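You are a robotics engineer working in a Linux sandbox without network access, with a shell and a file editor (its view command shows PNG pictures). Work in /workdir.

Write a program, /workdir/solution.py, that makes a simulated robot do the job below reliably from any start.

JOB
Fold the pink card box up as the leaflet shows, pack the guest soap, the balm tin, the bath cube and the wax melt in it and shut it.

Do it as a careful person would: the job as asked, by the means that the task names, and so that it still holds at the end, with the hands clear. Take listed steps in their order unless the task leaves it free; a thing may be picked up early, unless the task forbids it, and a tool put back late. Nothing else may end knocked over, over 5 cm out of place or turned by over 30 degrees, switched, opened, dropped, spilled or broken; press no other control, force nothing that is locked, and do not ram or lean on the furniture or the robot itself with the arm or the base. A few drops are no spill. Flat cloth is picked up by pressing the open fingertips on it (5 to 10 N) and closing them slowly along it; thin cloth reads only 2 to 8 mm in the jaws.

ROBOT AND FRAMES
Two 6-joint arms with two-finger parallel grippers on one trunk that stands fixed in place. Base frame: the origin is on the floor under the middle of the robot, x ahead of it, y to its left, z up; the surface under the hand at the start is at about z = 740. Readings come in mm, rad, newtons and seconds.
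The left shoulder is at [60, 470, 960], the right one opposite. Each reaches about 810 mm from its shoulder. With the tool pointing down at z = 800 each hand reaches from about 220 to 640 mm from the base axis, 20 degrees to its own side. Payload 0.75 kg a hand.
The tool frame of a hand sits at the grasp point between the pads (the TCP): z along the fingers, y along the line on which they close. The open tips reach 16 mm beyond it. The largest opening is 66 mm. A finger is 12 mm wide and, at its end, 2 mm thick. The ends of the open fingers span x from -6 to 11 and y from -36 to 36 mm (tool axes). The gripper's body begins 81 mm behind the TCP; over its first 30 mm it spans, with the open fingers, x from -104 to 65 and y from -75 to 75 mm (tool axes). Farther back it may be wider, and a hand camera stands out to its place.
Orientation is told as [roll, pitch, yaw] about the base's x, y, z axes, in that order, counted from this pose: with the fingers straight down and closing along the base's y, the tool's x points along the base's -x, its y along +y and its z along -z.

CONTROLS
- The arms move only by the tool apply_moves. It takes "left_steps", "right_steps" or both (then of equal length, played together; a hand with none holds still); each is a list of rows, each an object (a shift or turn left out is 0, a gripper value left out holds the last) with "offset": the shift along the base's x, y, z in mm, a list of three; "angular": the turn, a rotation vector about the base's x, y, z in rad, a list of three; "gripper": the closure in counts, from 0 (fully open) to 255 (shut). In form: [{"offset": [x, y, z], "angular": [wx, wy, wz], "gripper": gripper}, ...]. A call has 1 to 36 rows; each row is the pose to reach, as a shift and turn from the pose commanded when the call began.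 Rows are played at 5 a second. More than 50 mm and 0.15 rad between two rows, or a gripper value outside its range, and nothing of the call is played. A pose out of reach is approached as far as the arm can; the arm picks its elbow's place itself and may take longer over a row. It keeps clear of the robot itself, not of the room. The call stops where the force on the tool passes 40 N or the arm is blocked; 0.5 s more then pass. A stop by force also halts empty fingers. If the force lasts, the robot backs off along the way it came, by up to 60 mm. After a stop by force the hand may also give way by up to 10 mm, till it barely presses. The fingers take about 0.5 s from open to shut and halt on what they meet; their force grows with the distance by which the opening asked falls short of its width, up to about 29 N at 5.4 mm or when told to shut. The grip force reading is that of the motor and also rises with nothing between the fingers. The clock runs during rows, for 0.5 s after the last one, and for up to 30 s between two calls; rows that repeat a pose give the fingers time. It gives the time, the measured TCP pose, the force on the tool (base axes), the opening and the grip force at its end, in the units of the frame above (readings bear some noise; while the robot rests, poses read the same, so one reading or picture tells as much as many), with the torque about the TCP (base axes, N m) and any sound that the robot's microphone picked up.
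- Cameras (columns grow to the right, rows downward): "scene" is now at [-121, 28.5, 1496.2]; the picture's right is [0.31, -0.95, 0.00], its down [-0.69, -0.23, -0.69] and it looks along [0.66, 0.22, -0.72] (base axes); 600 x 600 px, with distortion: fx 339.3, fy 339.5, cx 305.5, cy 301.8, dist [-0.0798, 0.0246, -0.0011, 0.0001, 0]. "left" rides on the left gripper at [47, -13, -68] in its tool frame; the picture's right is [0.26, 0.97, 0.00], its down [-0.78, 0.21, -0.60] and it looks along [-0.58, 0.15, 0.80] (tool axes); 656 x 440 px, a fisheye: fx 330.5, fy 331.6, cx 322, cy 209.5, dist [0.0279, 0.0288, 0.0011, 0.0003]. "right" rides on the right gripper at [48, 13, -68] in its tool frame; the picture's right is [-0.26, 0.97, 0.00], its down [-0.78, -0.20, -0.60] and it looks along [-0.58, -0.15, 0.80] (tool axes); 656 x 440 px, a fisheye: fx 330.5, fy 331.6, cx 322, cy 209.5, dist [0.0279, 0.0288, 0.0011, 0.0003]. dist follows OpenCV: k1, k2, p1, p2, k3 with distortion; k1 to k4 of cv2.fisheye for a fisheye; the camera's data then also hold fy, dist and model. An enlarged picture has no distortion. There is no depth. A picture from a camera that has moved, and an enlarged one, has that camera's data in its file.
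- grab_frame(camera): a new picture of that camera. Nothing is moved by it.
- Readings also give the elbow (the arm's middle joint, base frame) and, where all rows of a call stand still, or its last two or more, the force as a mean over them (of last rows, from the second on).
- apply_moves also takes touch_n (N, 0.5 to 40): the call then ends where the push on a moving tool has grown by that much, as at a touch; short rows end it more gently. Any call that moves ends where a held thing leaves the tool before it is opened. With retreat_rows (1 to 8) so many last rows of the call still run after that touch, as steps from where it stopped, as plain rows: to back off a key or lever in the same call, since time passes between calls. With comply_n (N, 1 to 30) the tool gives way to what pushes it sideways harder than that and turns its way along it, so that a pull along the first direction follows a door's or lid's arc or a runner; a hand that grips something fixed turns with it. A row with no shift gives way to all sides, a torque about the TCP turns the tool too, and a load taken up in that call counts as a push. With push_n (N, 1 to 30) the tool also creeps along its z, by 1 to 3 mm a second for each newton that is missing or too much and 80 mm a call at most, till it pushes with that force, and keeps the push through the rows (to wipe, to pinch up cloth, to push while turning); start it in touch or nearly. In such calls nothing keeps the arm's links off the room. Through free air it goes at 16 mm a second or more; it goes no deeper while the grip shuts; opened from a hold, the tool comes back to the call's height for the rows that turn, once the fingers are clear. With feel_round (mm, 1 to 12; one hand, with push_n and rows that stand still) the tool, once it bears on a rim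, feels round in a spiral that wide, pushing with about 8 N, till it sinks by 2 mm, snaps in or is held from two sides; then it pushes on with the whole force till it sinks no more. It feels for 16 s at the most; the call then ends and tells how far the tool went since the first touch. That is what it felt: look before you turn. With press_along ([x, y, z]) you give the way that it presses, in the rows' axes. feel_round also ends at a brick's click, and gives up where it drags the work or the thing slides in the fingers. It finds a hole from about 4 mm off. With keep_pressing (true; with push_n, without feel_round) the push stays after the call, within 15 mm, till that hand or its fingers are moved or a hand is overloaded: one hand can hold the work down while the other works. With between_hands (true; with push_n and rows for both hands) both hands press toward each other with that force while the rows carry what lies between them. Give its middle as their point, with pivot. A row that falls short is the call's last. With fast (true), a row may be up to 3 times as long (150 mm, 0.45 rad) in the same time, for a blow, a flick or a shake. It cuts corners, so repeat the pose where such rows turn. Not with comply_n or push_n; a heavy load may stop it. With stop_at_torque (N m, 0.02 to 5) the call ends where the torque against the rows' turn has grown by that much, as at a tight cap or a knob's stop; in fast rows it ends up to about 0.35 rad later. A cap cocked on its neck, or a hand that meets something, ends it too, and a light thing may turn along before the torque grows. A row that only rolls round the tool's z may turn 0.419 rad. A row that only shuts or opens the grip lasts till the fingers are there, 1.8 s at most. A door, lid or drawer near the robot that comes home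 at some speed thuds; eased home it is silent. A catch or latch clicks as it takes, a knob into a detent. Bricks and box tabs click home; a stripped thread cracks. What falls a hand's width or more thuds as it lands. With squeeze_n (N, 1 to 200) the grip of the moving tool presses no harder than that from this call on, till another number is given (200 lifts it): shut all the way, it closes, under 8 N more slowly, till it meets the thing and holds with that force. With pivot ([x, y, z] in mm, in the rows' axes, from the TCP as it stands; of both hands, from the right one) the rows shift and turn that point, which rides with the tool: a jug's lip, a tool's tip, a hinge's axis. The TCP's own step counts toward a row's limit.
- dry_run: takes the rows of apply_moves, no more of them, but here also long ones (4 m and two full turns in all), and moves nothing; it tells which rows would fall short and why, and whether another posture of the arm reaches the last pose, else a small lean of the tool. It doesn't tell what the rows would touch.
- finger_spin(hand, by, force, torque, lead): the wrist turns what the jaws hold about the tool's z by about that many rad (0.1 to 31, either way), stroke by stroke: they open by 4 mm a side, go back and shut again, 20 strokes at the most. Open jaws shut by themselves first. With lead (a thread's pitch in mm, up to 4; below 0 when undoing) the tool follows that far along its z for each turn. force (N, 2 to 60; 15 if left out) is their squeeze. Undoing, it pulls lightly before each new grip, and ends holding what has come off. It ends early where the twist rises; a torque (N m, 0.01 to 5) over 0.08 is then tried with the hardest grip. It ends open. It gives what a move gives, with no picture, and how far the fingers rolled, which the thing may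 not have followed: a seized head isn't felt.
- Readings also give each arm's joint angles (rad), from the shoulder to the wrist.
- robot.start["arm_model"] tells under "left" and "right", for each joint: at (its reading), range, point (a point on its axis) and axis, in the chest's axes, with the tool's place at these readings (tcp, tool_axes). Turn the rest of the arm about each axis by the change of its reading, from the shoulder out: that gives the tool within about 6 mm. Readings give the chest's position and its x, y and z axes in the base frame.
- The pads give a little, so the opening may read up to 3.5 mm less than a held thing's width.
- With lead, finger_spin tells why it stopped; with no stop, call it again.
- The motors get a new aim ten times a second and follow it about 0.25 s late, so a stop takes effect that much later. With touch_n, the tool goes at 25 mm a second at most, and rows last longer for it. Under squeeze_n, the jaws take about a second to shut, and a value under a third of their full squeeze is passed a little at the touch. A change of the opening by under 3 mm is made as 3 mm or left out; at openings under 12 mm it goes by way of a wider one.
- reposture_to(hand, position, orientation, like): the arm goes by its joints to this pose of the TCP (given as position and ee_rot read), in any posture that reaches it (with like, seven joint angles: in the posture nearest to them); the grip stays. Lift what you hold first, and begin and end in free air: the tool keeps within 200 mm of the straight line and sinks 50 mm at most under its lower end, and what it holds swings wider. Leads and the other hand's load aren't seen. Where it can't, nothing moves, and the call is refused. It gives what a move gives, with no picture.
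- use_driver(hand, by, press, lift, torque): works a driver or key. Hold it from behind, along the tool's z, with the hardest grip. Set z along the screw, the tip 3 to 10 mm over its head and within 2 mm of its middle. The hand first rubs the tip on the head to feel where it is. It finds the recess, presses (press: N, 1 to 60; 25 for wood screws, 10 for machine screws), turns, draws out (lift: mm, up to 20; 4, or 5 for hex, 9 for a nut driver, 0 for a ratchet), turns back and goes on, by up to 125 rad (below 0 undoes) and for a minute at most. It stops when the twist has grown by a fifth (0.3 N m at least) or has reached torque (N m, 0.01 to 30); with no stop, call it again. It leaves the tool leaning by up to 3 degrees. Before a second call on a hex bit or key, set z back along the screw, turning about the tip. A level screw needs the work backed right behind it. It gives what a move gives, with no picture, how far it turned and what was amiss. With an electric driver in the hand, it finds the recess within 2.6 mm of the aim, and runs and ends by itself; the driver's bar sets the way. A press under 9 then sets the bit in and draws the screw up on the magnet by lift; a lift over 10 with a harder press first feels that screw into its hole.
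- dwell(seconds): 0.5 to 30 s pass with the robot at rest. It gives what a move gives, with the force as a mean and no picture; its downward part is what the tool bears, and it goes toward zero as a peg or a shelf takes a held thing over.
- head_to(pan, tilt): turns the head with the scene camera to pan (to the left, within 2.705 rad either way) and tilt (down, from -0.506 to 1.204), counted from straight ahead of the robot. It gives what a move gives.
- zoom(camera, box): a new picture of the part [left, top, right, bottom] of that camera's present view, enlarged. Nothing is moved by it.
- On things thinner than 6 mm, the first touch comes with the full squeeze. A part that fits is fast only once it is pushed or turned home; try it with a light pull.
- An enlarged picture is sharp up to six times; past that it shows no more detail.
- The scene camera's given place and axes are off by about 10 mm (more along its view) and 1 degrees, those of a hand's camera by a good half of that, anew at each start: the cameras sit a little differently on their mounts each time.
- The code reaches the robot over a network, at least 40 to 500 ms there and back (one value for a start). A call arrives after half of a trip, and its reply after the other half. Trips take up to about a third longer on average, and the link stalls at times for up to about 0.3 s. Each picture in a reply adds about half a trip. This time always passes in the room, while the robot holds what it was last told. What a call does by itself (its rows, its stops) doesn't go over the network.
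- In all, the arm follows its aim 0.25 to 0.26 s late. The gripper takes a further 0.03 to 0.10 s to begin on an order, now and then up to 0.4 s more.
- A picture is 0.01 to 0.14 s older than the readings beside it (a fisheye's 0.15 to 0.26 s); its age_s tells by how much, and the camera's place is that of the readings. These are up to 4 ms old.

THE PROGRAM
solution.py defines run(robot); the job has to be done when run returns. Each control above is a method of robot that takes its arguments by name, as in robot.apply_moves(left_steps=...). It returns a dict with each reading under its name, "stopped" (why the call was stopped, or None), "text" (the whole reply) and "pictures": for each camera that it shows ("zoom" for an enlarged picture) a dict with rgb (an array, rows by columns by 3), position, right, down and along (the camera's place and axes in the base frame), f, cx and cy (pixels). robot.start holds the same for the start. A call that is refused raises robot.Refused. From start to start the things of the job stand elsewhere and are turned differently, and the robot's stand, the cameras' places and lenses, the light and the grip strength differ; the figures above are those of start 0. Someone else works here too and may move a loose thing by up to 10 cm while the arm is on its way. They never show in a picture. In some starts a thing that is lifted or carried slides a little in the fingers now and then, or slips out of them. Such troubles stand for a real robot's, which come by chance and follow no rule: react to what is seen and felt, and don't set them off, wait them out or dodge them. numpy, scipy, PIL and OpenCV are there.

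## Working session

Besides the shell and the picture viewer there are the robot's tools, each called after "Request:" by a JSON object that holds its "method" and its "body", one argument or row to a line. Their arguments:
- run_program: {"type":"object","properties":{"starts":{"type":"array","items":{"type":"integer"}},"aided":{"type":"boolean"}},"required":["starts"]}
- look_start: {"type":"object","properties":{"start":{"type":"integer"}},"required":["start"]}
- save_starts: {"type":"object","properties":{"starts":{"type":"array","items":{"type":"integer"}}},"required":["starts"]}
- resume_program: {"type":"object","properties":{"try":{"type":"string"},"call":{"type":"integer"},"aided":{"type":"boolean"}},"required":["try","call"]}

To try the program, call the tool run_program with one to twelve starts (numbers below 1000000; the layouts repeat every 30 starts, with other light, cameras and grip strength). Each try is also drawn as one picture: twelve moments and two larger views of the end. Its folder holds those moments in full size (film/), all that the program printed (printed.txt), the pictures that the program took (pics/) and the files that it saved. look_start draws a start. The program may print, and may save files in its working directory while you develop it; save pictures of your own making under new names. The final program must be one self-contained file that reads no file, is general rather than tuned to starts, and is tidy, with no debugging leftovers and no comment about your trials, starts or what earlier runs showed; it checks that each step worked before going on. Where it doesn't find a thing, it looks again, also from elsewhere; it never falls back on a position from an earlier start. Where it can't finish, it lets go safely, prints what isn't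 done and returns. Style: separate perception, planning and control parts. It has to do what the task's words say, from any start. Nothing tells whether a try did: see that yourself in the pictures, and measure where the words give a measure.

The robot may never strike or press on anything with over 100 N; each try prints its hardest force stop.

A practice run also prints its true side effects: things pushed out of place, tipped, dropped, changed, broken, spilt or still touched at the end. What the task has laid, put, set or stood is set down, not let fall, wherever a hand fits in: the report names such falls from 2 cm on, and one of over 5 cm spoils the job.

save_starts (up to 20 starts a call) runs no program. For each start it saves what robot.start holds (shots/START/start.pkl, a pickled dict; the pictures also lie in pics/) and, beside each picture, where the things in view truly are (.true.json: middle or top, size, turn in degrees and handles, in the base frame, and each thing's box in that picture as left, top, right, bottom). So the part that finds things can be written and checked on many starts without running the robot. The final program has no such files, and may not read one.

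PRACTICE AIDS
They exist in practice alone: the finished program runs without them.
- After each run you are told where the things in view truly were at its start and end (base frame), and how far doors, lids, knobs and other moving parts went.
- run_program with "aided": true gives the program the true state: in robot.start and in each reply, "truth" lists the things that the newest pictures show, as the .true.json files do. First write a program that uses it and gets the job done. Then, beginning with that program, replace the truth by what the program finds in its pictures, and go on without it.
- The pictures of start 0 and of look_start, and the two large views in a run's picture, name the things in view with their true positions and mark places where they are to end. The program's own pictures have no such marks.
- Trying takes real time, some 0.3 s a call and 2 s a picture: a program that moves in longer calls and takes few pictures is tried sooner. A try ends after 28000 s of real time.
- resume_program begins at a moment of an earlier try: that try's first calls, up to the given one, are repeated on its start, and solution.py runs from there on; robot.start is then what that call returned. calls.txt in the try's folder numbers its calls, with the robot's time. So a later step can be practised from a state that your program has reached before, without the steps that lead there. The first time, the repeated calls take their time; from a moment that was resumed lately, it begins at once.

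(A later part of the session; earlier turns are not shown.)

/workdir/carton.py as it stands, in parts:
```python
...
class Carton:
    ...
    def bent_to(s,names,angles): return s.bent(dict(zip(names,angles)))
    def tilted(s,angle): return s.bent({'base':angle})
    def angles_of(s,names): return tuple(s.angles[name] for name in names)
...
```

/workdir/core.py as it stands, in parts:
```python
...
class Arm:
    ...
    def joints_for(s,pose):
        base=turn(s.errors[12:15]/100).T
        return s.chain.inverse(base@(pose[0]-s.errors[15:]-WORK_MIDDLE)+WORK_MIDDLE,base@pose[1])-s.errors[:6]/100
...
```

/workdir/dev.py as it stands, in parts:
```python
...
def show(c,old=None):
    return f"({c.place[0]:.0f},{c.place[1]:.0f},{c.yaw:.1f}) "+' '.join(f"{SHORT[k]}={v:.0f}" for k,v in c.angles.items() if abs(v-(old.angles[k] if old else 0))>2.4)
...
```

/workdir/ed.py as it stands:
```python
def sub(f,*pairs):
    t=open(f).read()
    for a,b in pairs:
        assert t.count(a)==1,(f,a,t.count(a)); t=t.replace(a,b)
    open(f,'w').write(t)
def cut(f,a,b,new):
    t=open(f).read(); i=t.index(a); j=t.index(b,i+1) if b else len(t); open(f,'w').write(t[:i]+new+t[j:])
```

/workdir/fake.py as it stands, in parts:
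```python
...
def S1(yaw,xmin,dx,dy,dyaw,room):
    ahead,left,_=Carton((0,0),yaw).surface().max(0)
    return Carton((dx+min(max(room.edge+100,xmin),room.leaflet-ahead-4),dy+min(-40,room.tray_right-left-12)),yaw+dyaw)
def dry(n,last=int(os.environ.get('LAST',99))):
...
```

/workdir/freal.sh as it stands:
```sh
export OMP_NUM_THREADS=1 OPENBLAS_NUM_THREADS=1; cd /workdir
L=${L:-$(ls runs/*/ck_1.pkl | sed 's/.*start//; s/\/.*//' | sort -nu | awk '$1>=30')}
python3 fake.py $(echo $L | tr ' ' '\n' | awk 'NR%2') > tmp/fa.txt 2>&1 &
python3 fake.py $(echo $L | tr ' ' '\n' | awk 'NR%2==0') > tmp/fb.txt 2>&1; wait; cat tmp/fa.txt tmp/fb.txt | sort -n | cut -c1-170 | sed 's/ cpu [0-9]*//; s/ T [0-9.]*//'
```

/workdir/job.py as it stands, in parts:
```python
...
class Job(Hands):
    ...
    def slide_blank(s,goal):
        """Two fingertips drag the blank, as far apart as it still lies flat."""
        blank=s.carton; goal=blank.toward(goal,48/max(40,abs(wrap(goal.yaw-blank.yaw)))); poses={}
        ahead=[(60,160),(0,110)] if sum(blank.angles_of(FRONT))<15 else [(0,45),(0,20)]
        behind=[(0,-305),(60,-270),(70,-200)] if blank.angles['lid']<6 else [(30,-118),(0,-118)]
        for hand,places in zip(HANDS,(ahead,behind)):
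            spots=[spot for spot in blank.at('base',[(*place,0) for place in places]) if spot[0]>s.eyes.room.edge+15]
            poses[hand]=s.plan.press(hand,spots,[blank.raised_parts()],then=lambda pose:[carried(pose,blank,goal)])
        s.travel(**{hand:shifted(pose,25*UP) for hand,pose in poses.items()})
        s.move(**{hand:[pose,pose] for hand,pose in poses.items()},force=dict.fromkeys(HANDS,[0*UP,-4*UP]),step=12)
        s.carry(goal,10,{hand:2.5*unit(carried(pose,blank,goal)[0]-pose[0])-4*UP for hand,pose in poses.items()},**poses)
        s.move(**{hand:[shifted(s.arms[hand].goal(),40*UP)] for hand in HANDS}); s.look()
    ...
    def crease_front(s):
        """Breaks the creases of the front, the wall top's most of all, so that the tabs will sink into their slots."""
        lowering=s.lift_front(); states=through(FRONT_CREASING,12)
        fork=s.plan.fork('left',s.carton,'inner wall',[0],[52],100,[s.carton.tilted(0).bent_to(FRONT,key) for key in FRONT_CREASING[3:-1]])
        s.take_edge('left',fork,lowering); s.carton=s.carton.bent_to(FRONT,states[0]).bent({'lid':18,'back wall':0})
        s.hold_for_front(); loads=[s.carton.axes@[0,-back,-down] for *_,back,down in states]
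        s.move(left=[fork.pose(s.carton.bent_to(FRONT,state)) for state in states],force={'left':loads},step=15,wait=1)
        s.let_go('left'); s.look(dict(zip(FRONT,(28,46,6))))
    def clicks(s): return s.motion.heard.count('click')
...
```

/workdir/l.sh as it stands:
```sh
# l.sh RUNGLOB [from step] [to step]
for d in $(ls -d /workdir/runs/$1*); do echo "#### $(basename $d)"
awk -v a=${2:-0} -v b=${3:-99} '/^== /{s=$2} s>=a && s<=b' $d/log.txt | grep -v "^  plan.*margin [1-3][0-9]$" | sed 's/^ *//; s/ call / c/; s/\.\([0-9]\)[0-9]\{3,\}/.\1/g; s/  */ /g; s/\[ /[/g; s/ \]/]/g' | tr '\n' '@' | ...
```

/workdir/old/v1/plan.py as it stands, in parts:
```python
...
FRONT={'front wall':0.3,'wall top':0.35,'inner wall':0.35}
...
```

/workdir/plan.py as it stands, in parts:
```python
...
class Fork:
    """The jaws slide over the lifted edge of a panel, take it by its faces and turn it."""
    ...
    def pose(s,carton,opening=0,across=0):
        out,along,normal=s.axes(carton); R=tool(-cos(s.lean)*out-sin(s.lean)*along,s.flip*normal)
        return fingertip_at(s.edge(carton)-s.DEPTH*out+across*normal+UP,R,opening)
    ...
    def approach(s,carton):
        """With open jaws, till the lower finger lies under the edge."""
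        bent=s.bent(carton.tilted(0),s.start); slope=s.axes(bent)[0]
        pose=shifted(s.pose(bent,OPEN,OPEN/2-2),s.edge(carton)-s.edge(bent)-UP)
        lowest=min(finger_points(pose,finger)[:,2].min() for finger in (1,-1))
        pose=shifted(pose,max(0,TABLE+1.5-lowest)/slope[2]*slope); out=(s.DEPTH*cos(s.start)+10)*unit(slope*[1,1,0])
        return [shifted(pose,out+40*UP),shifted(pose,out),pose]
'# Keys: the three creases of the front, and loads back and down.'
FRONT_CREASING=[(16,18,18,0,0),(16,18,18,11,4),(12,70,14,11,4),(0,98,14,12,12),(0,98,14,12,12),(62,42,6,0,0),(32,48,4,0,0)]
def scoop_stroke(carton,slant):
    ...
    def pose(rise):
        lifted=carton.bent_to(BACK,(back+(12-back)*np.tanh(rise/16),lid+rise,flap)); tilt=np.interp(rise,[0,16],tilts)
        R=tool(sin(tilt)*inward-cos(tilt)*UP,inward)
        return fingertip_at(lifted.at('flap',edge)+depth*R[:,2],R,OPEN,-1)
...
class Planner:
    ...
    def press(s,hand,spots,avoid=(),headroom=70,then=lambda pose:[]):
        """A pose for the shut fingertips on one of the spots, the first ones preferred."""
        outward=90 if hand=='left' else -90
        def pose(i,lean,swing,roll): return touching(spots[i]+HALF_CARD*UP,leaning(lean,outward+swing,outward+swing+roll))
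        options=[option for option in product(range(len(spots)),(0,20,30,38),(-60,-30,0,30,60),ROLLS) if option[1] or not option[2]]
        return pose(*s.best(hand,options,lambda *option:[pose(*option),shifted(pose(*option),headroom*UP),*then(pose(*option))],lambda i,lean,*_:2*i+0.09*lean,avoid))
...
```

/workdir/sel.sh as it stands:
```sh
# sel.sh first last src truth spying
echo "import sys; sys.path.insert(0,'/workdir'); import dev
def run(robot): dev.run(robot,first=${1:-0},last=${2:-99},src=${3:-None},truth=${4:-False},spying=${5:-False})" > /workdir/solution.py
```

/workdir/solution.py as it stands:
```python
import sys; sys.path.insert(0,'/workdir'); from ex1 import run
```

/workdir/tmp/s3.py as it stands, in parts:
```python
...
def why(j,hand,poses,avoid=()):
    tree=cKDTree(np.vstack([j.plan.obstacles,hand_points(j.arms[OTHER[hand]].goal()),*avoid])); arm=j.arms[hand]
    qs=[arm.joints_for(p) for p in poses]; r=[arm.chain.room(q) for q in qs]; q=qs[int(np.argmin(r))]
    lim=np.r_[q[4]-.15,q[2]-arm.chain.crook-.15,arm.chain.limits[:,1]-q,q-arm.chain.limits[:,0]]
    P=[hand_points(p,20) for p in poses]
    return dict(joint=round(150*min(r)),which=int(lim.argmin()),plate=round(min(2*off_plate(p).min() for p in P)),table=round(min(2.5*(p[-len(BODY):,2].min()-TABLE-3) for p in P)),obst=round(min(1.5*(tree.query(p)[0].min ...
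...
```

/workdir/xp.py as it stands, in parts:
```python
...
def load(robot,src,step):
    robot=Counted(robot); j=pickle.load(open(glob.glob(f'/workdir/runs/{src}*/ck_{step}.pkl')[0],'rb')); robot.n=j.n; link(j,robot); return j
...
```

```bash
cd /workdir && L="102" S1=30,375,4,-8,-2 LAST=10 M=12 bash freal.sh; cat > tmp/s4.py <<'E'
import sys; sys.path.insert(0,'/workdir'); sys.path.insert(0,'/workdir/tmp')
from s3 import *
j=pickle.load(open('/workdir/tmp/f102/ck_8.pkl','rb')); c=j.carton; print(show(c)); j.arms['right'].aim=j.arms['right'].joints_for(PARKED['right'])
for flip in FLIPS:
  for lean in range(-49,50,7):
    f=Fork('inner wall',0,52,lean,flip)
    parts={'app':f.approach(c.tilted(8)),'arc':f.arc(c,52,100,25),'T':[f.pose(c.bent_to(FRONT,(0,98,14)))]*2,'old':[f.pose(c.bent_to(FRONT,(16,80,14)))]*2,'F':[f.pose(c.bent_to(FRONT,(62,42,6)))]*2}
    print(flip,lean,' '.join(f"{k}:{min(w['joint'],w['plate'],w['table'],w['obst'])}({min(('joint','plate','table','obst'),key=w.get)[0]}{w['which']})" for k,p in parts.items() for w in [why(j,'left',p)]))
E
python3 tmp/s4.py
```

```text
102 2l:-1 | 3l:10 | 8:left no room | 8:UNFINISHED folding the front wall and wall top and inner wall
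(368,-77,28.5) L=20 fs=90 ffe=78 fbe=-38 ns=90 nfe=78 nbe=-38
1 -49 app:-7(j7) arc:-2(j7) T:-1(j3) old:8(j3) F:-14(j3)
1 -42 app:-6(j7) arc:2(j7) T:4(j3) old:12(j3) F:-12(j3)
1 -35 app:-6(j7) arc:6(j7) T:8(j3) old:16(j3) F:-12(j3)
1 -28 app:-5(j7) arc:12(j7) T:11(j3) old:20(j3) F:-13(j1)
1 -21 app:-5(j7) arc:20(j7) T:14(j3) old:23(j3) F:-23(j1)
1 -14 app:-3(j7) arc:28(j0) T:16(j3) old:25(j3) F:-23(j1)
1 -7 app:3(j0) arc:7(j0) T:17(j3) old:26(j3) F:-23(j1)
1 0 app:-20(j0) arc:-7(j0) T:18(j3) old:27(j3) F:-20(j1)
1 7 app:-2(p0) arc:-15(p0) T:18(j3) old:27(j3) F:-11(j1)
1 14 app:-29(p0) arc:-42(p0) T:15(p3) old:26(j3) F:-5(j1)
1 21 app:-58(p0) arc:-71(p0) T:-7(p3) old:3(p3) F:-3(j3)
1 28 app:-89(p0) arc:-86(p3) T:-31(p3) old:-26(p3) F:-2(j3)
1 35 app:-105(p3) arc:-103(p3) T:-56(p3) old:-48(p3) F:-5(p3)
1 42 app:-125(p3) arc:-124(p3) T:-82(p3) old:-71(p3) F:-27(p3)
1 49 app:-140(p3) arc:-137(p3) T:-107(p3) old:-94(p3) F:-52(p3)
-1 -49 app:20(t3) arc:3(t3) T:-9(t3) old:7(j3) F:-14(j3)
-1 -42 app:60(t3) arc:36(j3) T:3(j3) old:12(j3) F:-13(j3)
-1 -35 app:85(j3) arc:42(j3) T:7(j3) old:16(j3) F:-12(j3)
-1 -28 app:74(j0) arc:47(j3) T:11(j3) old:19(j3) F:-12(j1)
-1 -21 app:51(j0) arc:51(j3) T:13(j3) old:22(j3) F:-23(j1)
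-1 -14 app:28(j0) arc:29(j0) T:15(j3) old:25(j3) F:-23(j1)
-1 -7 app:4(j0) arc:7(j0) T:17(j3) old:26(j3) F:-23(j1)
-1 0 app:-20(j0) arc:-7(j0) T:18(j3) old:27(j3) F:-23(j1)
-1 7 app:-1(j0) arc:4(j0) T:18(j3) old:27(j3) F:-12(j1)
-1 14 app:4(j13) arc:22(p0) T:17(j3) old:26(j3) F:-6(j1)
-1 21 app:-13(p13) arc:9(p13) T:15(j3) old:24(j3) F:-3(j3)
-1 28 app:-22(p13) arc:1(p13) T:13(j3) old:22(j3) F:-2(j3)
-1 35 app:-32(p13) arc:-10(p13) T:10(j3) old:19(j3) F:-3(j3)
-1 42 app:-44(p13) arc:-21(p13) T:7(j3) old:15(j3) F:-4(j3)
-1 49 app:-52(p13) arc:-45(p13) T:3(j3) old:11(j3) F:-6(j3)
```

```bash
cd /workdir && python3 - <<'E'
from ed import *
sub('plan.py',("(62,42,6,0,0),(32,48,4,0,0)]","(55,40,4,0,0),(28,48,4,0,0)]"),("(0,20,30,38),(-60,-30,0,30,60)","(0,20,30,38,46),(-60,-30,0,30,60)"),("room.tray_right-left-12","room.tray_right-left-9"))
sub('job.py',("(28,46,6)","(24,46,6)"))
sub('fake.py',("room.tray_right-left-12","room.tray_right-left-9"))
E
for p in 0,0,0 -8,0,3 6,-12,-3 0,-25,0; do echo $p; L="37 102 132 36" S1=30,375,$p LAST=10 M=12 bash freal.sh; done;  for p in 0,0,0 6,-12,-3 -8,8,3; do echo $p; L="35 39 57 110" S1=35,375,$p LAST=10 M=12 bash freal.sh; done
```

```text
0,0,0
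36 9l:9
37 9l:8
102 9l:7
132 9l:7
-8,0,3
36 9l:10
37 6l:7 | 9l:8
102 4l:11 | 6l:9 | 9l:9
132 4l:10 | 6l:-0 | 9l:9
6,-12,-3
36 9l:8
37 3l:7
102 2l:11 | 3l:10 | 9l:7
132 9l:11
0,-25,0
36 9l:9
37 2l:10 | 6l:9 | 9l:7
102 2l:3 | 4l:7 | 6l:9 | 8l:4 | 9:left no room | 9:UNFINISHED locking the front wall
132 2l:5 | 4l:8 | 6l:-0 | 8l:8 | 9l:-1
0,0,0
35 
39 
57 
110 
6,-12,-3
35 
39 3l:6 | 9l:10
57 3l:8 | 9l:10
110 3l:5 | 9l:10
-8,8,3
35 
39 1:left no room | 1:UNFINISHED moving the carton into reach
57 1:left no room | 2:left no room
110 
```

```bash
cd /workdir && python3 - <<'E'
from ed import *
sub('job.py',("ahead=[(60,160),(0,110)] if sum(blank.angles_of(FRONT))<15 else [(0,45),(0,20)]","ahead=[(60,160),(0,110),(70,110),(50,45)] if sum(blank.angles_of(FRONT))<15 else [(0,45),(0,20),(40,20)]"))
E
L="35 37" bash freal.sh; bash sel.sh 0 99 None False False; cat solution.py
```

```text
35 
37 
import sys; sys.path.insert(0,'/workdir'); import dev
def run(robot): dev.run(robot,first=0,last=99,src=None,truth=False,spying=False)
```

Request:
{"method": "run_program", "body": {
  "starts": [37,40,41,43],
  "aided": true
}}

```text
start 37: the program ran to its end; ended at 461 s after 206 calls; force stops 1, the hardest at 40 N; side effects: treat box right dust is still touched; picture: runs/092_start37/film.png
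truly, at the start (base frame, mm): pink card box middle [408.0, -66.0, 741.0], turned -180.0 degrees; guest soap middle [395.0, 257.0, 757.0], turned -91.0 degrees; pink card box inside top [408.0, -68.0, 743.0], turned -180.0 degrees; balm tin middle [461.0, 229.0, 755.0], turned -95.0 degrees; bath cube middle [529.0, 253.0, 758.0], turned -102.0 degrees; wax melt middle [595.0, 227.0, 755.0], turned -89.0 degrees; pink card box right side middle [286.0, -67.0, 741.0], turned to 0.0 degrees (shut 90.0, open 0.0); treat tray middle [493.0, 232.0, 745.0], turned -95.0 degrees; pink card box right front ear middle [286.0, 40.0, 741.0], turned to -0.0 degrees (shut 90.0, open 0.0); pink card box right back ear middle [287.0, -174.0, 741.0], turned to 0.0 degrees (shut 90.0, open 0.0); purple t-shirt middle [625.0, 444.0, 780.0], its own corners (two of the hem, then the upper outer ends) [[621.0, 364.0, 746.0], [602.0, 439.0, 745.0], [723.0, 460.0, 745.0], [552.0, 383.0, 747.0]], the middle of its top edge [677.0, 534.0, 745.0], 17% lying open; pink card box front wall middle [408.0, 41.0, 741.0], turned to -0.0 degrees (shut 90.0, open 0.0); pink card box back wall middle [409.0, -174.0, 741.0], turned to -0.0 degrees (shut 90.0, open 0.0); pink card box wall top middle [408.0, 70.0, 741.0], turned to -0.0 degrees (shut 90.0, open 0.0); returns basket middle [635.0, 435.0, 782.0], turned 0.0 degrees; pink card box inner wall middle [408.0, 98.0, 741.0], turned to -0.0 degrees (shut 90.0, open 0.0)
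truly, at the end (base frame, mm): pink card box middle [407.0, 21.0, 742.0], turned 153.0 degrees; guest soap middle [395.0, 257.0, 757.0], turned -91.0 degrees; pink card box inside top [406.0, 20.0, 744.0], turned 153.0 degrees; balm tin middle [461.0, 229.0, 755.0], turned -95.0 degrees; bath cube middle [529.0, 253.0, 758.0], turned -102.0 degrees; wax melt middle [595.0, 227.0, 755.0], turned -89.0 degrees; pink card box lid flap middle [269.0, -248.0, 781.0], turned to 1.0 degrees (shut 90.0, open 0.0); pink card box left lid wing middle [411.0, -217.0, 759.0], turned to 0.1 degrees (shut 90.0, open 0.0); pink card box lid middle [313.0, -163.0, 759.0], turned to 14.3 degrees (shut 90.0, open 0.0); treat tray middle [493.0, 232.0, 745.0], turned -95.0 degrees; purple t-shirt middle [625.0, 444.0, 780.0], its own corners (two of the hem, then the upper outer ends) [[621.0, 364.0, 746.0], [602.0, 439.0, 745.0], [723.0, 460.0, 745.0], [552.0, 383.0, 747.0]], the middle of its top edge [677.0, 534.0, 745.0], 17% lying open; returns basket middle [635.0, 435.0, 782.0], turned 0.0 degrees; pink card box right front ear middle [383.0, 122.0, 768.0], turned to 89.6 degrees (shut 90.0, open 0.0); blue jeans middle [631.0, -615.0, 780.0], its own corners (two of the hem, then the upper outer ends) [[500.0, -638.0, 785.0], [606.0, -714.0, 769.0], [710.0, -714.0, 746.0], [657.0, -616.0, 750.0]], the middle of its top edge [715.0, -629.0, 745.0], 22% lying open; pink card box left back ear middle [458.0, -121.0, 768.0], turned to -28.0 degrees (shut 90.0, open 0.0); orders basket middle [635.0, -615.0, 782.0], turned 0.0 degrees
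truly, parts that move: pink card box right side turns from 90 (shut) to 0 (open) degrees: 0 at the start, 0 to 161.5 on the way, 88.6 at the end; pink card box right front ear turns from 90 (shut) to 0 (open) degrees: -0 at the start, -78.9 to 147.7 on the way, 89.6 at the end; pink card box right back ear turns from 90 (shut) to 0 (open) degrees: 0 at the start, -78.8 to 163 on the way, 84.2 at the end; pink card box front wall turns from 90 (shut) to 0 (open) degrees: -0 at the start, -0.2 to 90.5 on the way, 89.5 at the end; pink card box back wall turns from 90 (shut) to 0 (open) degrees: -0 at the start, -4.1 to 8.3 on the way, -1.8 at the end; pink card box wall top turns from 90 (shut) to 0 (open) degrees: -0 at the start, -0 to 97.1 on the way, 79.2 at the end; pink card box inner wall turns from 90 (shut) to 0 (open) degrees: -0 at the start, -0 to 110.3 on the way, 99.9 at the end; pink card box lid flap turns from 90 (shut) to 0 (open) degrees: 0 at the start, 0 to 2.7 on the way, 1 at the end

start 40: the program ran to its end; ended at 601 s after 265 calls; force stops 0; side effects: jeans basket was pushed out of place; picture: runs/092_start40/film.png
truly, at the start (base frame, mm): pink card box middle [436.0, -37.0, 741.0], turned 176.0 degrees; guest soap middle [401.0, 294.0, 757.0], turned -95.0 degrees; pink card box inside top [436.0, -39.0, 743.0], turned 176.0 degrees; balm tin middle [465.0, 262.0, 755.0], turned -99.0 degrees; bath cube middle [534.0, 281.0, 758.0], turned -106.0 degrees; wax melt middle [599.0, 251.0, 755.0], turned -93.0 degrees; treat tray middle [497.0, 263.0, 745.0], turned -99.0 degrees; pink card box right side middle [314.0, -28.0, 741.0], turned to -0.0 degrees (shut 90.0, open 0.0); pink card box right back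 ear middle [307.0, -135.0, 741.0], turned to 0.0 degrees (shut 90.0, open 0.0); pink card box back wall middle [428.0, -144.0, 741.0], turned to -0.0 degrees (shut 90.0, open 0.0); pink card box right front ear middle [322.0, 79.0, 741.0], turned to -0.0 degrees (shut 90.0, open 0.0); pink card box inner wall middle [448.0, 127.0, 741.0], turned to -0.0 degrees (shut 90.0, open 0.0); pink card box right lid wing middle [309.0, -241.0, 741.0], turned to 0.0 degrees (shut 90.0, open 0.0); pink card box front wall middle [444.0, 70.0, 741.0], turned to -0.0 degrees (shut 90.0, open 0.0); pink card box lid middle [421.0, -246.0, 741.0], turned to 0.0 degrees (shut 90.0, open 0.0); pink card box wall top middle [446.0, 99.0, 741.0], turned to -0.0 degrees (shut 90.0, open 0.0)
truly, at the end (base frame, mm): pink card box middle [408.0, -47.0, 742.0], turned -145.0 degrees; guest soap middle [401.0, 294.0, 757.0], turned -95.0 degrees; pink card box inside top [409.0, -48.0, 743.0], turned -145.0 degrees; balm tin middle [465.0, 262.0, 755.0], turned -99.0 degrees; bath cube middle [534.0, 281.0, 758.0], turned -106.0 degrees; wax melt middle [599.0, 251.0, 755.0], turned -93.0 degrees; pink card box right lid wing middle [438.0, -282.0, 765.0], turned to 0.0 degrees (shut 90.0, open 0.0); pink card box right back ear middle [371.0, -197.0, 764.0], turned to -37.0 degrees (shut 90.0, open 0.0); pink card box lid flap middle [581.0, -290.0, 794.0], turned to 1.0 degrees (shut 90.0, open 0.0); treat tray middle [497.0, 263.0, 745.0], turned -99.0 degrees; pink card box lid middle [527.0, -214.0, 764.0], turned to 17.3 degrees (shut 90.0, open 0.0); pink card box right side middle [327.0, -105.0, 767.0], turned to 82.2 degrees (shut 90.0, open 0.0); pink card box back wall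 middle [470.0, -134.0, 742.0], turned to -0.0 degrees (shut 90.0, open 0.0); purple t-shirt middle [675.0, 494.0, 780.0], its own corners (two of the hem, then the upper outer ends) [[671.0, 414.0, 746.0], [652.0, 489.0, 745.0], [773.0, 510.0, 745.0], [602.0, 433.0, 747.0]], the middle of its top edge [727.0, 584.0, 745.0], 17% lying open; pink card box inner wall middle [334.0, 57.0, 778.0], turned to 7.3 degrees (shut 90.0, open 0.0); returns basket middle [685.0, 485.0, 782.0], turned 0.0 degrees
truly, parts that move: pink card box right side turns from 90 (shut) to 0 (open) degrees: -0 at the start, -0 to 161 on the way, 82.2 at the end; pink card box right back ear turns from 90 (shut) to 0 (open) degrees: 0 at the start, -77.8 to 3.3 on the way, -37 at the end; pink card box back wall turns from 90 (shut) to 0 (open) degrees: -0 at the start, -3 to 3.1 on the way, -0 at the end; pink card box right front ear turns from 90 (shut) to 0 (open) degrees: -0 at the start, -77.8 to 150.8 on the way, 78.1 at the end; pink card box inner wall turns from 90 (shut) to 0 (open) degrees: -0 at the start, -0 to 18.7 on the way, 7.3 at the end; pink card box right lid wing turns from 90 (shut) to 0 (open) degrees: 0 at the start, 0 to 0 on the way, 0 at the end; pink card box front wall turns from 90 (shut) to 0 (open) degrees: -0 at the start, -0.1 to 19.2 on the way, 5.6 at the end; pink card box lid turns from 90 (shut) to 0 (open) degrees: 0 at the start, 0 to 75.3 on the way, 17.3 at the end

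start 41: the program ran to its end; ended at 677 s after 301 calls; force stops 0; side effects: none; picture: runs/092_start41/film.png
truly, at the start (base frame, mm): pink card box middle [440.0, -47.0, 741.0], turned 160.0 degrees; guest soap middle [343.0, 299.0, 757.0], turned -92.0 degrees; pink card box inside top [439.0, -49.0, 743.0], turned 160.0 degrees; balm tin middle [408.0, 270.0, 755.0], turned -96.0 degrees; bath cube middle [477.0, 293.0, 758.0], turned -103.0 degrees; wax melt middle [543.0, 265.0, 755.0], turned -90.0 degrees; pink card box right side middle [325.0, -5.0, 741.0], turned to 0.0 degrees (shut 90.0, open 0.0); pink card box right back ear middle [288.0, -105.0, 741.0], turned to 0.0 degrees (shut 90.0, open 0.0); pink card box right front ear middle [362.0, 96.0, 741.0], turned to -0.0 degrees (shut 90.0, open 0.0); pink card box back wall middle [403.0, -148.0, 741.0], turned to -0.0 degrees (shut 90.0, open 0.0); treat tray middle [441.0, 272.0, 745.0], turned -96.0 degrees; pink card box right lid wing middle [262.0, -208.0, 741.0], turned to 0.0 degrees (shut 90.0, open 0.0); pink card box front wall middle [477.0, 54.0, 741.0], turned to -0.0 degrees (shut 90.0, open 0.0); pink card box wall top middle [487.0, 81.0, 741.0], turned to -0.0 degrees (shut 90.0, open 0.0); pink card box lid middle [367.0, -243.0, 741.0], turned to -0.0 degrees (shut 90.0, open 0.0); pink card box inner wall middle [497.0, 107.0, 741.0], turned to -0.0 degrees (shut 90.0, open 0.0)
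truly, at the end (base frame, mm): pink card box middle [415.0, 1.0, 741.0], turned 157.0 degrees; wax melt middle [387.0, 42.0, 752.0], turned -117.0 degrees; treat tray middle [441.0, 272.0, 745.0], turned -96.0 degrees; purple t-shirt middle [625.0, 494.0, 780.0], its own corners (two of the hem, then the upper outer ends) [[621.0, 414.0, 746.0], [602.0, 489.0, 745.0], [723.0, 510.0, 745.0], [552.0, 433.0, 747.0]], the middle of its top edge [677.0, 584.0, 745.0], 17% lying open; blue jeans middle [631.0, -565.0, 780.0], its own corners (two of the hem, then the upper outer ends) [[500.0, -588.0, 785.0], [606.0, -664.0, 769.0], [710.0, -664.0, 746.0], [657.0, -566.0, 750.0]], the middle of its top edge [715.0, -579.0, 745.0], 22% lying open; orders basket middle [635.0, -565.0, 782.0], turned 0.0 degrees; returns basket middle [635.0, 485.0, 782.0], turned 0.0 degrees; pink card box left back ear middle [447.0, -97.0, 767.0], turned to 89.7 degrees (shut 90.0, open 0.0); pink card box wall top middle [446.0, 74.0, 793.0], turned to 82.1 degrees (shut 90.0, open 0.0); pink card box back wall middle [383.0, -75.0, 767.0], turned to 87.5 degrees (shut 90.0, open 0.0); pink card box front wall middle [447.0, 77.0, 767.0], turned to 89.5 degrees (shut 90.0, open 0.0); pink card box inner wall middle [444.0, 71.0, 768.0], turned to 97.9 degrees (shut 90.0, open 0.0); pink card box lid flap middle [443.0, 66.0, 770.0], turned to 85.9 degrees (shut 90.0, open 0.0); pink card box right side middle [326.0, 39.0, 767.0], turned to 89.3 degrees (shut 90.0, open 0.0); pink card box right lid wing middle [328.0, 34.0, 772.0], turned to 87.9 degrees (shut 90.0, open 0.0); pink card box right back ear middle [322.0, -44.0, 767.0], turned to 89.7 degrees (shut 90.0, open 0.0)
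truly, parts that move: pink card box right side turns from 90 (shut) to 0 (open) degrees: 0 at the start, 0 to 160.9 on the way, 89.3 at the end; pink card box right back ear turns from 90 (shut) to 0 (open) degrees: 0 at the start, -77.4 to 162.6 on the way, 89.7 at the end; pink card box right front ear turns from 90 (shut) to 0 (open) degrees: -0 at the start, -77.4 to 148.7 on the way, 89.6 at the end; pink card box back wall turns from 90 (shut) to 0 (open) degrees: -0 at the start, -2.5 to 90.4 on the way, 87.5 at the end; pink card box right lid wing turns from 90 (shut) to 0 (open) degrees: 0 at the start, 0 to 119.7 on the way, 87.9 at the end; pink card box front wall turns from 90 (shut) to 0 (open) degrees: -0 at the start, -0 to 91.8 on the way, 89.5 at the end; pink card box wall top turns from 90 (shut) to 0 (open) degrees: -0 at the start, -0.1 to 98.3 on the way, 82.1 at the end; pink card box lid turns from 90 (shut) to 0 (open) degrees: -0 at the start, -0.1 to 92.9 on the way, 92.9 at the end

start 43: the program ran to its end; ended at 646 s after 291 calls; force stops 0; side effects: none; picture: runs/092_start43/film.png
truly, at the start (base frame, mm): pink card box middle [438.0, -22.0, 741.0], turned -161.0 degrees; guest soap middle [393.0, 297.0, 757.0], turned -84.0 degrees; pink card box inside top [439.0, -23.0, 743.0], turned -161.0 degrees; balm tin middle [461.0, 277.0, 755.0], turned -88.0 degrees; bath cube middle [526.0, 310.0, 758.0], turned -95.0 degrees; wax melt middle [595.0, 292.0, 755.0], turned -82.0 degrees; pink card box right side middle [323.0, -62.0, 741.0], turned to 0.0 degrees (shut 90.0, open 0.0); pink card box right front ear middle [287.0, 40.0, 741.0], turned to -0.0 degrees (shut 90.0, open 0.0); pink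 card box front wall middle [403.0, 80.0, 741.0], turned to -0.0 degrees (shut 90.0, open 0.0); pink card box wall top middle [393.0, 107.0, 741.0], turned to -0.0 degrees (shut 90.0, open 0.0); pink card box right back ear middle [358.0, -163.0, 741.0], turned to 0.0 degrees (shut 90.0, open 0.0); pink card box inner wall middle [384.0, 134.0, 741.0], turned to 0.0 degrees (shut 90.0, open 0.0); pink card box back wall middle [474.0, -123.0, 741.0], turned to -0.0 degrees (shut 90.0, open 0.0); pink card box left side middle [553.0, 19.0, 741.0], turned to 0.0 degrees (shut 90.0, open 0.0); pink card box left front ear middle [518.0, 120.0, 741.0], turned to -0.0 degrees (shut 90.0, open 0.0); treat tray middle [493.0, 284.0, 745.0], turned -88.0 degrees
truly, at the end (base frame, mm): pink card box middle [406.0, -54.0, 741.0], turned -143.0 degrees; guest soap middle [393.0, 297.0, 757.0], turned -84.0 degrees; pink card box inside top [407.0, -55.0, 743.0], turned -143.0 degrees; balm tin middle [461.0, 277.0, 755.0], turned -88.0 degrees; bath cube middle [526.0, 310.0, 758.0], turned -95.0 degrees; wax melt middle [595.0, 292.0, 755.0], turned -82.0 degrees; pink card box right lid wing middle [440.0, -286.0, 772.0], turned to 0.1 degrees (shut 90.0, open 0.0); pink card box right back ear middle [372.0, -205.0, 765.0], turned to -38.7 degrees (shut 90.0, open 0.0); treat tray middle [493.0, 284.0, 745.0], turned -88.0 degrees; pink card box lid flap middle [582.0, -288.0, 808.0], turned to 1.1 degrees (shut 90.0, open 0.0); pink card box lid middle [528.0, -217.0, 771.0], turned to 22.4 degrees (shut 90.0, open 0.0); pink card box right side middle [326.0, -114.0, 767.0], turned to 82.9 degrees (shut 90.0, open 0.0); pink card box back wall middle [470.0, -140.0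, 741.0], turned to -0.0 degrees (shut 90.0, open 0.0); purple t-shirt middle [675.0, 494.0, 780.0], its own corners (two of the hem, then the upper outer ends) [[671.0, 414.0, 746.0], [652.0, 489.0, 745.0], [773.0, 510.0, 745.0], [602.0, 433.0, 747.0]], the middle of its top edge [727.0, 584.0, 745.0], 17% lying open; blue jeans middle [681.0, -565.0, 780.0], its own corners (two of the hem, then the upper outer ends) [[550.0, -588.0, 785.0], [656.0, -664.0, 769.0], [760.0, -664.0, 746.0], [707.0, -566.0, 750.0]], the middle of its top edge [765.0, -579.0, 745.0], 22% lying open; orders basket middle [685.0, -565.0, 782.0], turned 0.0 degrees
truly, parts that move: pink card box right side turns from 90 (shut) to 0 (open) degrees: 0 at the start, 0 to 161.3 on the way, 82.9 at the end; pink card box right front ear turns from 90 (shut) to 0 (open) degrees: -0 at the start, -78.8 to 149.6 on the way, 77.1 at the end; pink card box front wall turns from 90 (shut) to 0 (open) degrees: -0 at the start, -0.1 to 21.2 on the way, 6.1 at the end; pink card box wall top turns from 90 (shut) to 0 (open) degrees: -0 at the start, -0.1 to 147.8 on the way, 84.9 at the end; pink card box right back ear turns from 90 (shut) to 0 (open) degrees: 0 at the start, -78.9 to 4 on the way, -38.7 at the end; pink card box inner wall turns from 90 (shut) to 0 (open) degrees: 0 at the start, 0 to 22.5 on the way, 10.2 at the end; pink card box back wall turns from 90 (shut) to 0 (open) degrees: -0 at the start, -2.7 to 3.2 on the way, -0 at the end; pink card box left side turns from 90 (shut) to 0 (open) degrees: 0 at the start, 0 to 153.6 on the way, 79.8 at the end
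```

```bash
cd /workdir; bash l.sh 092_start40 8 9; echo ------; bash l.sh 092_start43 8 9
```

```text
#### 092_start40
== 8 c138 t 349.9 ; 144 (393,-42,31.8) tilt=4 L=5 ERR d(1.8,0.3,-0.1)  ; grip left 3.0 lag 2.0 ; F150r=31 ; 151 (398,-49,32.1) tilt=-0 F=14 T=18 I=18 L=16  ; 154 (399,-50,32.3) F=11 T=49 I=8 
== 9 c154 t 384.0 ; plan left (-20, 1) margin -0 ; 162 (405,-56,32.6) F=6 I=20 nfe=92 ERR T-91 I+7 ffe-16  ; !! SETBACK the finger slipped off the inner wall ; 167 (403,-57,32.6) F=12 T=63 I=27 nfe=77 ERR I+19  ; 173 (406,-41,34.2) ERR T-17 I+19  ; 178 (406,-41,34.2) ERR T-16 I+19  ; 187 (415,-48,34.5) F=2 T=72 I=33 nfe=88 ERR T-68 I+20 ffe-12  ; !! SETBACK the finger slipped off the inner wall ; 193 (410,-45,34.6) F=7 T=68 I=27 nfe=77 ERR T-17 I+19  ; 196 (410,-45,34.6) ERR I+19  ; 204 (412,-47,34.6) F=10 T=42 I=19 nfe=85 ERR F+10 T-93 I+7 ffe-9  ; !! SETBACK the finger slipped off the inner wall ; 210 (410,-47,34.3) F=7 T=68 I=24 nfe=77 ERR I+17  ; 213 (410,-47,34.3)  ; 221 (412,-48,34.3) F=11 T=40 I=20 nfe=84 ERR F+11 T-93 I+7 ffe-9  ; !! SETBACK the finger slipped off the inner wall ; 227 (410,-48,34.5) F=6 T=69 I=29 nfe=77 ERR I+21  ; 230 (410,-48,34.5) ERR I+21  ; 238 (412,-49,34.7) F=10 T=42 I=19 nfe=84 ERR F+10 T-91 I+6 ffe-9  ; !! SETBACK the finger slipped off the inner wall ; 244 (410,-51,34.6) F=6 T=68 I=27 nfe=77 ERR I+20  ; 247 (410,-51,34.6) ERR I+20  ; 255 (411,-51,34.6) F=9 T=43 I=19 nfe=85 ERR F+9 T-92 I+6 ffe-10  ; !! SETBACK the finger slipped off the inner wall ; 261 (409,-52,34.7) F=6 T=69 I=29 nfe=77 ERR I+22  ; !! UNFINISHED locking the front wall
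------
#### 092_start43
== 8 c126 t 305.6 ; 132 (402,-40,35.6) tilt=4 L=4  ; grip left 2.0 lag 4.2 ; 140 (410,-51,36.6) tilt=-0 F=13 T=17 I=18 L=15  ; !! SETBACK the carton has moved ; 145 (408,-53,36.6) F=-0 T=1 I=14  ; 148 (410,-54,36.7) L=0  ; !! SETBACK the blank did not rise ; 153 (409,-53,36.3) T=-3 I=17 L=6 ERR I+8  ; 157 (409,-53,36.2) L=9  ; 164 (409,-53,36.2) L=31  ; 170 (408,-52,36.2) tilt=10 L=10  ; grip left 2.2 lag 0.7 ; 176 (410,-53,36.2) tilt=-0 F=15 T=18 L=20  ; 179 (410,-54,36.5) T=46 I=6 ns=84 
== 9 c179 t 424.0 ; plan left (-20, 1) margin 8 ; 187 (418,-63,37.3) F=27 T=12 I=21 ns=87 nfe=90 ERR F+22 T-122 ffe-15  ; !! SETBACK the finger slipped off the inner wall ; 193 (416,-63,37.2) F=14 T=59 I=30 nfe=76  ; 200 (409,-47,36.4) ERR T-17 I+19  ; F202r=31 ; 203 (409,-47,36.4) ERR T-17 I+19  ; 213 (414,-50,36.5) F=18 T=29 I=18 nfe=89 ERR F+18 T-108 ffe-13  ; !! SETBACK the finger slipped off the inner wall ; 219 (411,-48,36.8) F=7 T=66 I=28 nfe=76  ; 222 (411,-48,36.8) ERR I+18  ; 230 (413,-48,36.7) F=20 T=26 I=19 nfe=85 ERR F+20 T-106 ffe-10  ; !! SETBACK the finger slipped off the inner wall ; 236 (411,-48,36.6) F=7 T=67 I=26 nfe=76  ; 239 (411,-48,36.6) ERR I+16  ; 247 (412,-48,36.6) F=23 T=22 I=20 nfe=85 ERR F+23 T-109 ffe-9  ; !! SETBACK the finger slipped off the inner wall ; 253 (411,-49,36.8) F=7 T=67 I=31 nfe=76  ; 256 (411,-49,36.8)  ; 264 (412,-49,36.8) F=23 T=20 I=20 ERR F+24 T-109 ffe-8 nfe-8  ; !! SETBACK the finger slipped off the inner wall ; 270 (410,-49,37.0) F=7 T=67 I=29  ; F272r=33 ; 273 (410,-49,37.0) ERR I+19  ; 281 (412,-49,37.0) F=23 T=20 I=20 nfe=85 ERR F+23 T-110 ffe-9  ; !! SETBACK the finger slipped off the inner wall ; 287 (409,-50,37.2) F=7 T=67 I=30 nfe=76  ; !! UNFINISHED locking the front wall
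```

```bash
cd /workdir; bash l.sh 092_start37 9 13; echo -----; bash l.sh 092_start41 8 9; wc -l geo.py carton.py core.py plan.py vision.py tracker.py job.py
```

```text
#### 092_start37
== 9 c135 t 320.9 ; text: stopped in row 4 (left hand): the force on the tool passed its limit at 40 N (the readings are from after the stop); the commanded pose is now the measured one ; 144 (372,-58,26.8) F=90 T=62 I=33 fs=88 ns=86 ERR T-18 I+18 ffe-16 nfe-13  ; width 9.3 ; text: heard: click, click ; width 10.5 heard: click, click ; 153 (369,-54,27.5) F=76 T=80 I=100 ffe=90 ns=89 nfe=90 ERR F-14 
== 10 c153 t 343.8 ; grip left 8.4 lag 2.0 ; 160 (413,0,-21.6) F=90 
== 11 c160 t 358.5 ; 164 (413,1,-21.6)  ; grip left 1.9 lag 1.4 ; 170 (413,1,-21.8) nbe=84 
== 12 c170 t 389.0 ; text: left hand out of reach, approached as far as the arm can: row 5 (row 5: the arm would meet the robot's body; short by 7.0 mm and 0.017 rad) ; !! SETBACK a pose was out of reach ; text: left hand out of reach, approached as far as the arm can: row 4 (row 4: the arm would meet the robot's body; short by 14.0 mm and 0.0 rad) ; 181 (418,19,-25.1) nw~ ; grip left 8.4 lag 2.8 ; 186 (411,0,-22.0)  ; text: left hand out of reach, approached as far as the arm can: row 5 (row 5: the arm would meet the robot's body; short by 9.0 mm and 0.017 rad) ; !! SETBACK a pose was out of reach ; text: left hand out of reach, approached as far as the arm can: row 4 (row 4: the arm would meet the robot's body; short by 14.0 mm and 0.0 rad) ; text: left hand out of reach, approached as far as the arm can: row 1 (row 1: the arm would meet the robot's body; short by 28.0 mm and 0.0 rad) ; 195 (406,11,-22.6) L=17 nbe~ nw~ ; text: left hand out of reach, approached as far as the arm can: row 1 (row 1: the arm would meet the robot's body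; short by 21.0 mm and 0.0 rad) ; !! SETBACK a pose was out of reach ; text: left hand out of reach, approached as far as the arm can: row 3 (row 3: the arm would meet the robot's body; short by 13.0 mm and 0.0 rad) ; 202 (412,16,-27.3) L=13 ERR d(1.8,10.2,-4.1) nw~ ; !! UNFINISHED folding the far back ear
-----
#### 092_start41
== 8 c121 t 295.5 ; 127 (374,-39,29.4) tilt=7 L=7 ERR d(1.7,0.2,-0.1)  ; grip left 3.4 lag 0.9 ; 134 (374,-40,29.3) tilt=0 F=15 T=16 I=16 L=18 ERR d(1.9,0.3,-0.3)  ; 137 (374,-40,29.6) T=49 I=6 
== 9 c137 t 327.8 ; 145 (375,-41,29.5) F=75 T=62 I=33 fs=87 ns=85 nfe=84 ERR F-16 T-7 ffe-21 nfe-14  ; width 9.9 ; text: heard: click, click ; width 10.2 heard: click, click ; 154 (375,-41,29.6) T=80 I=100 fs=91 ffe=90 ns=89 nfe=90 ERR F-15 
   56 geo.py
   89 carton.py
  149 core.py
  316 plan.py
  242 vision.py
   85 tracker.py
  315 job.py
 1252 total
```

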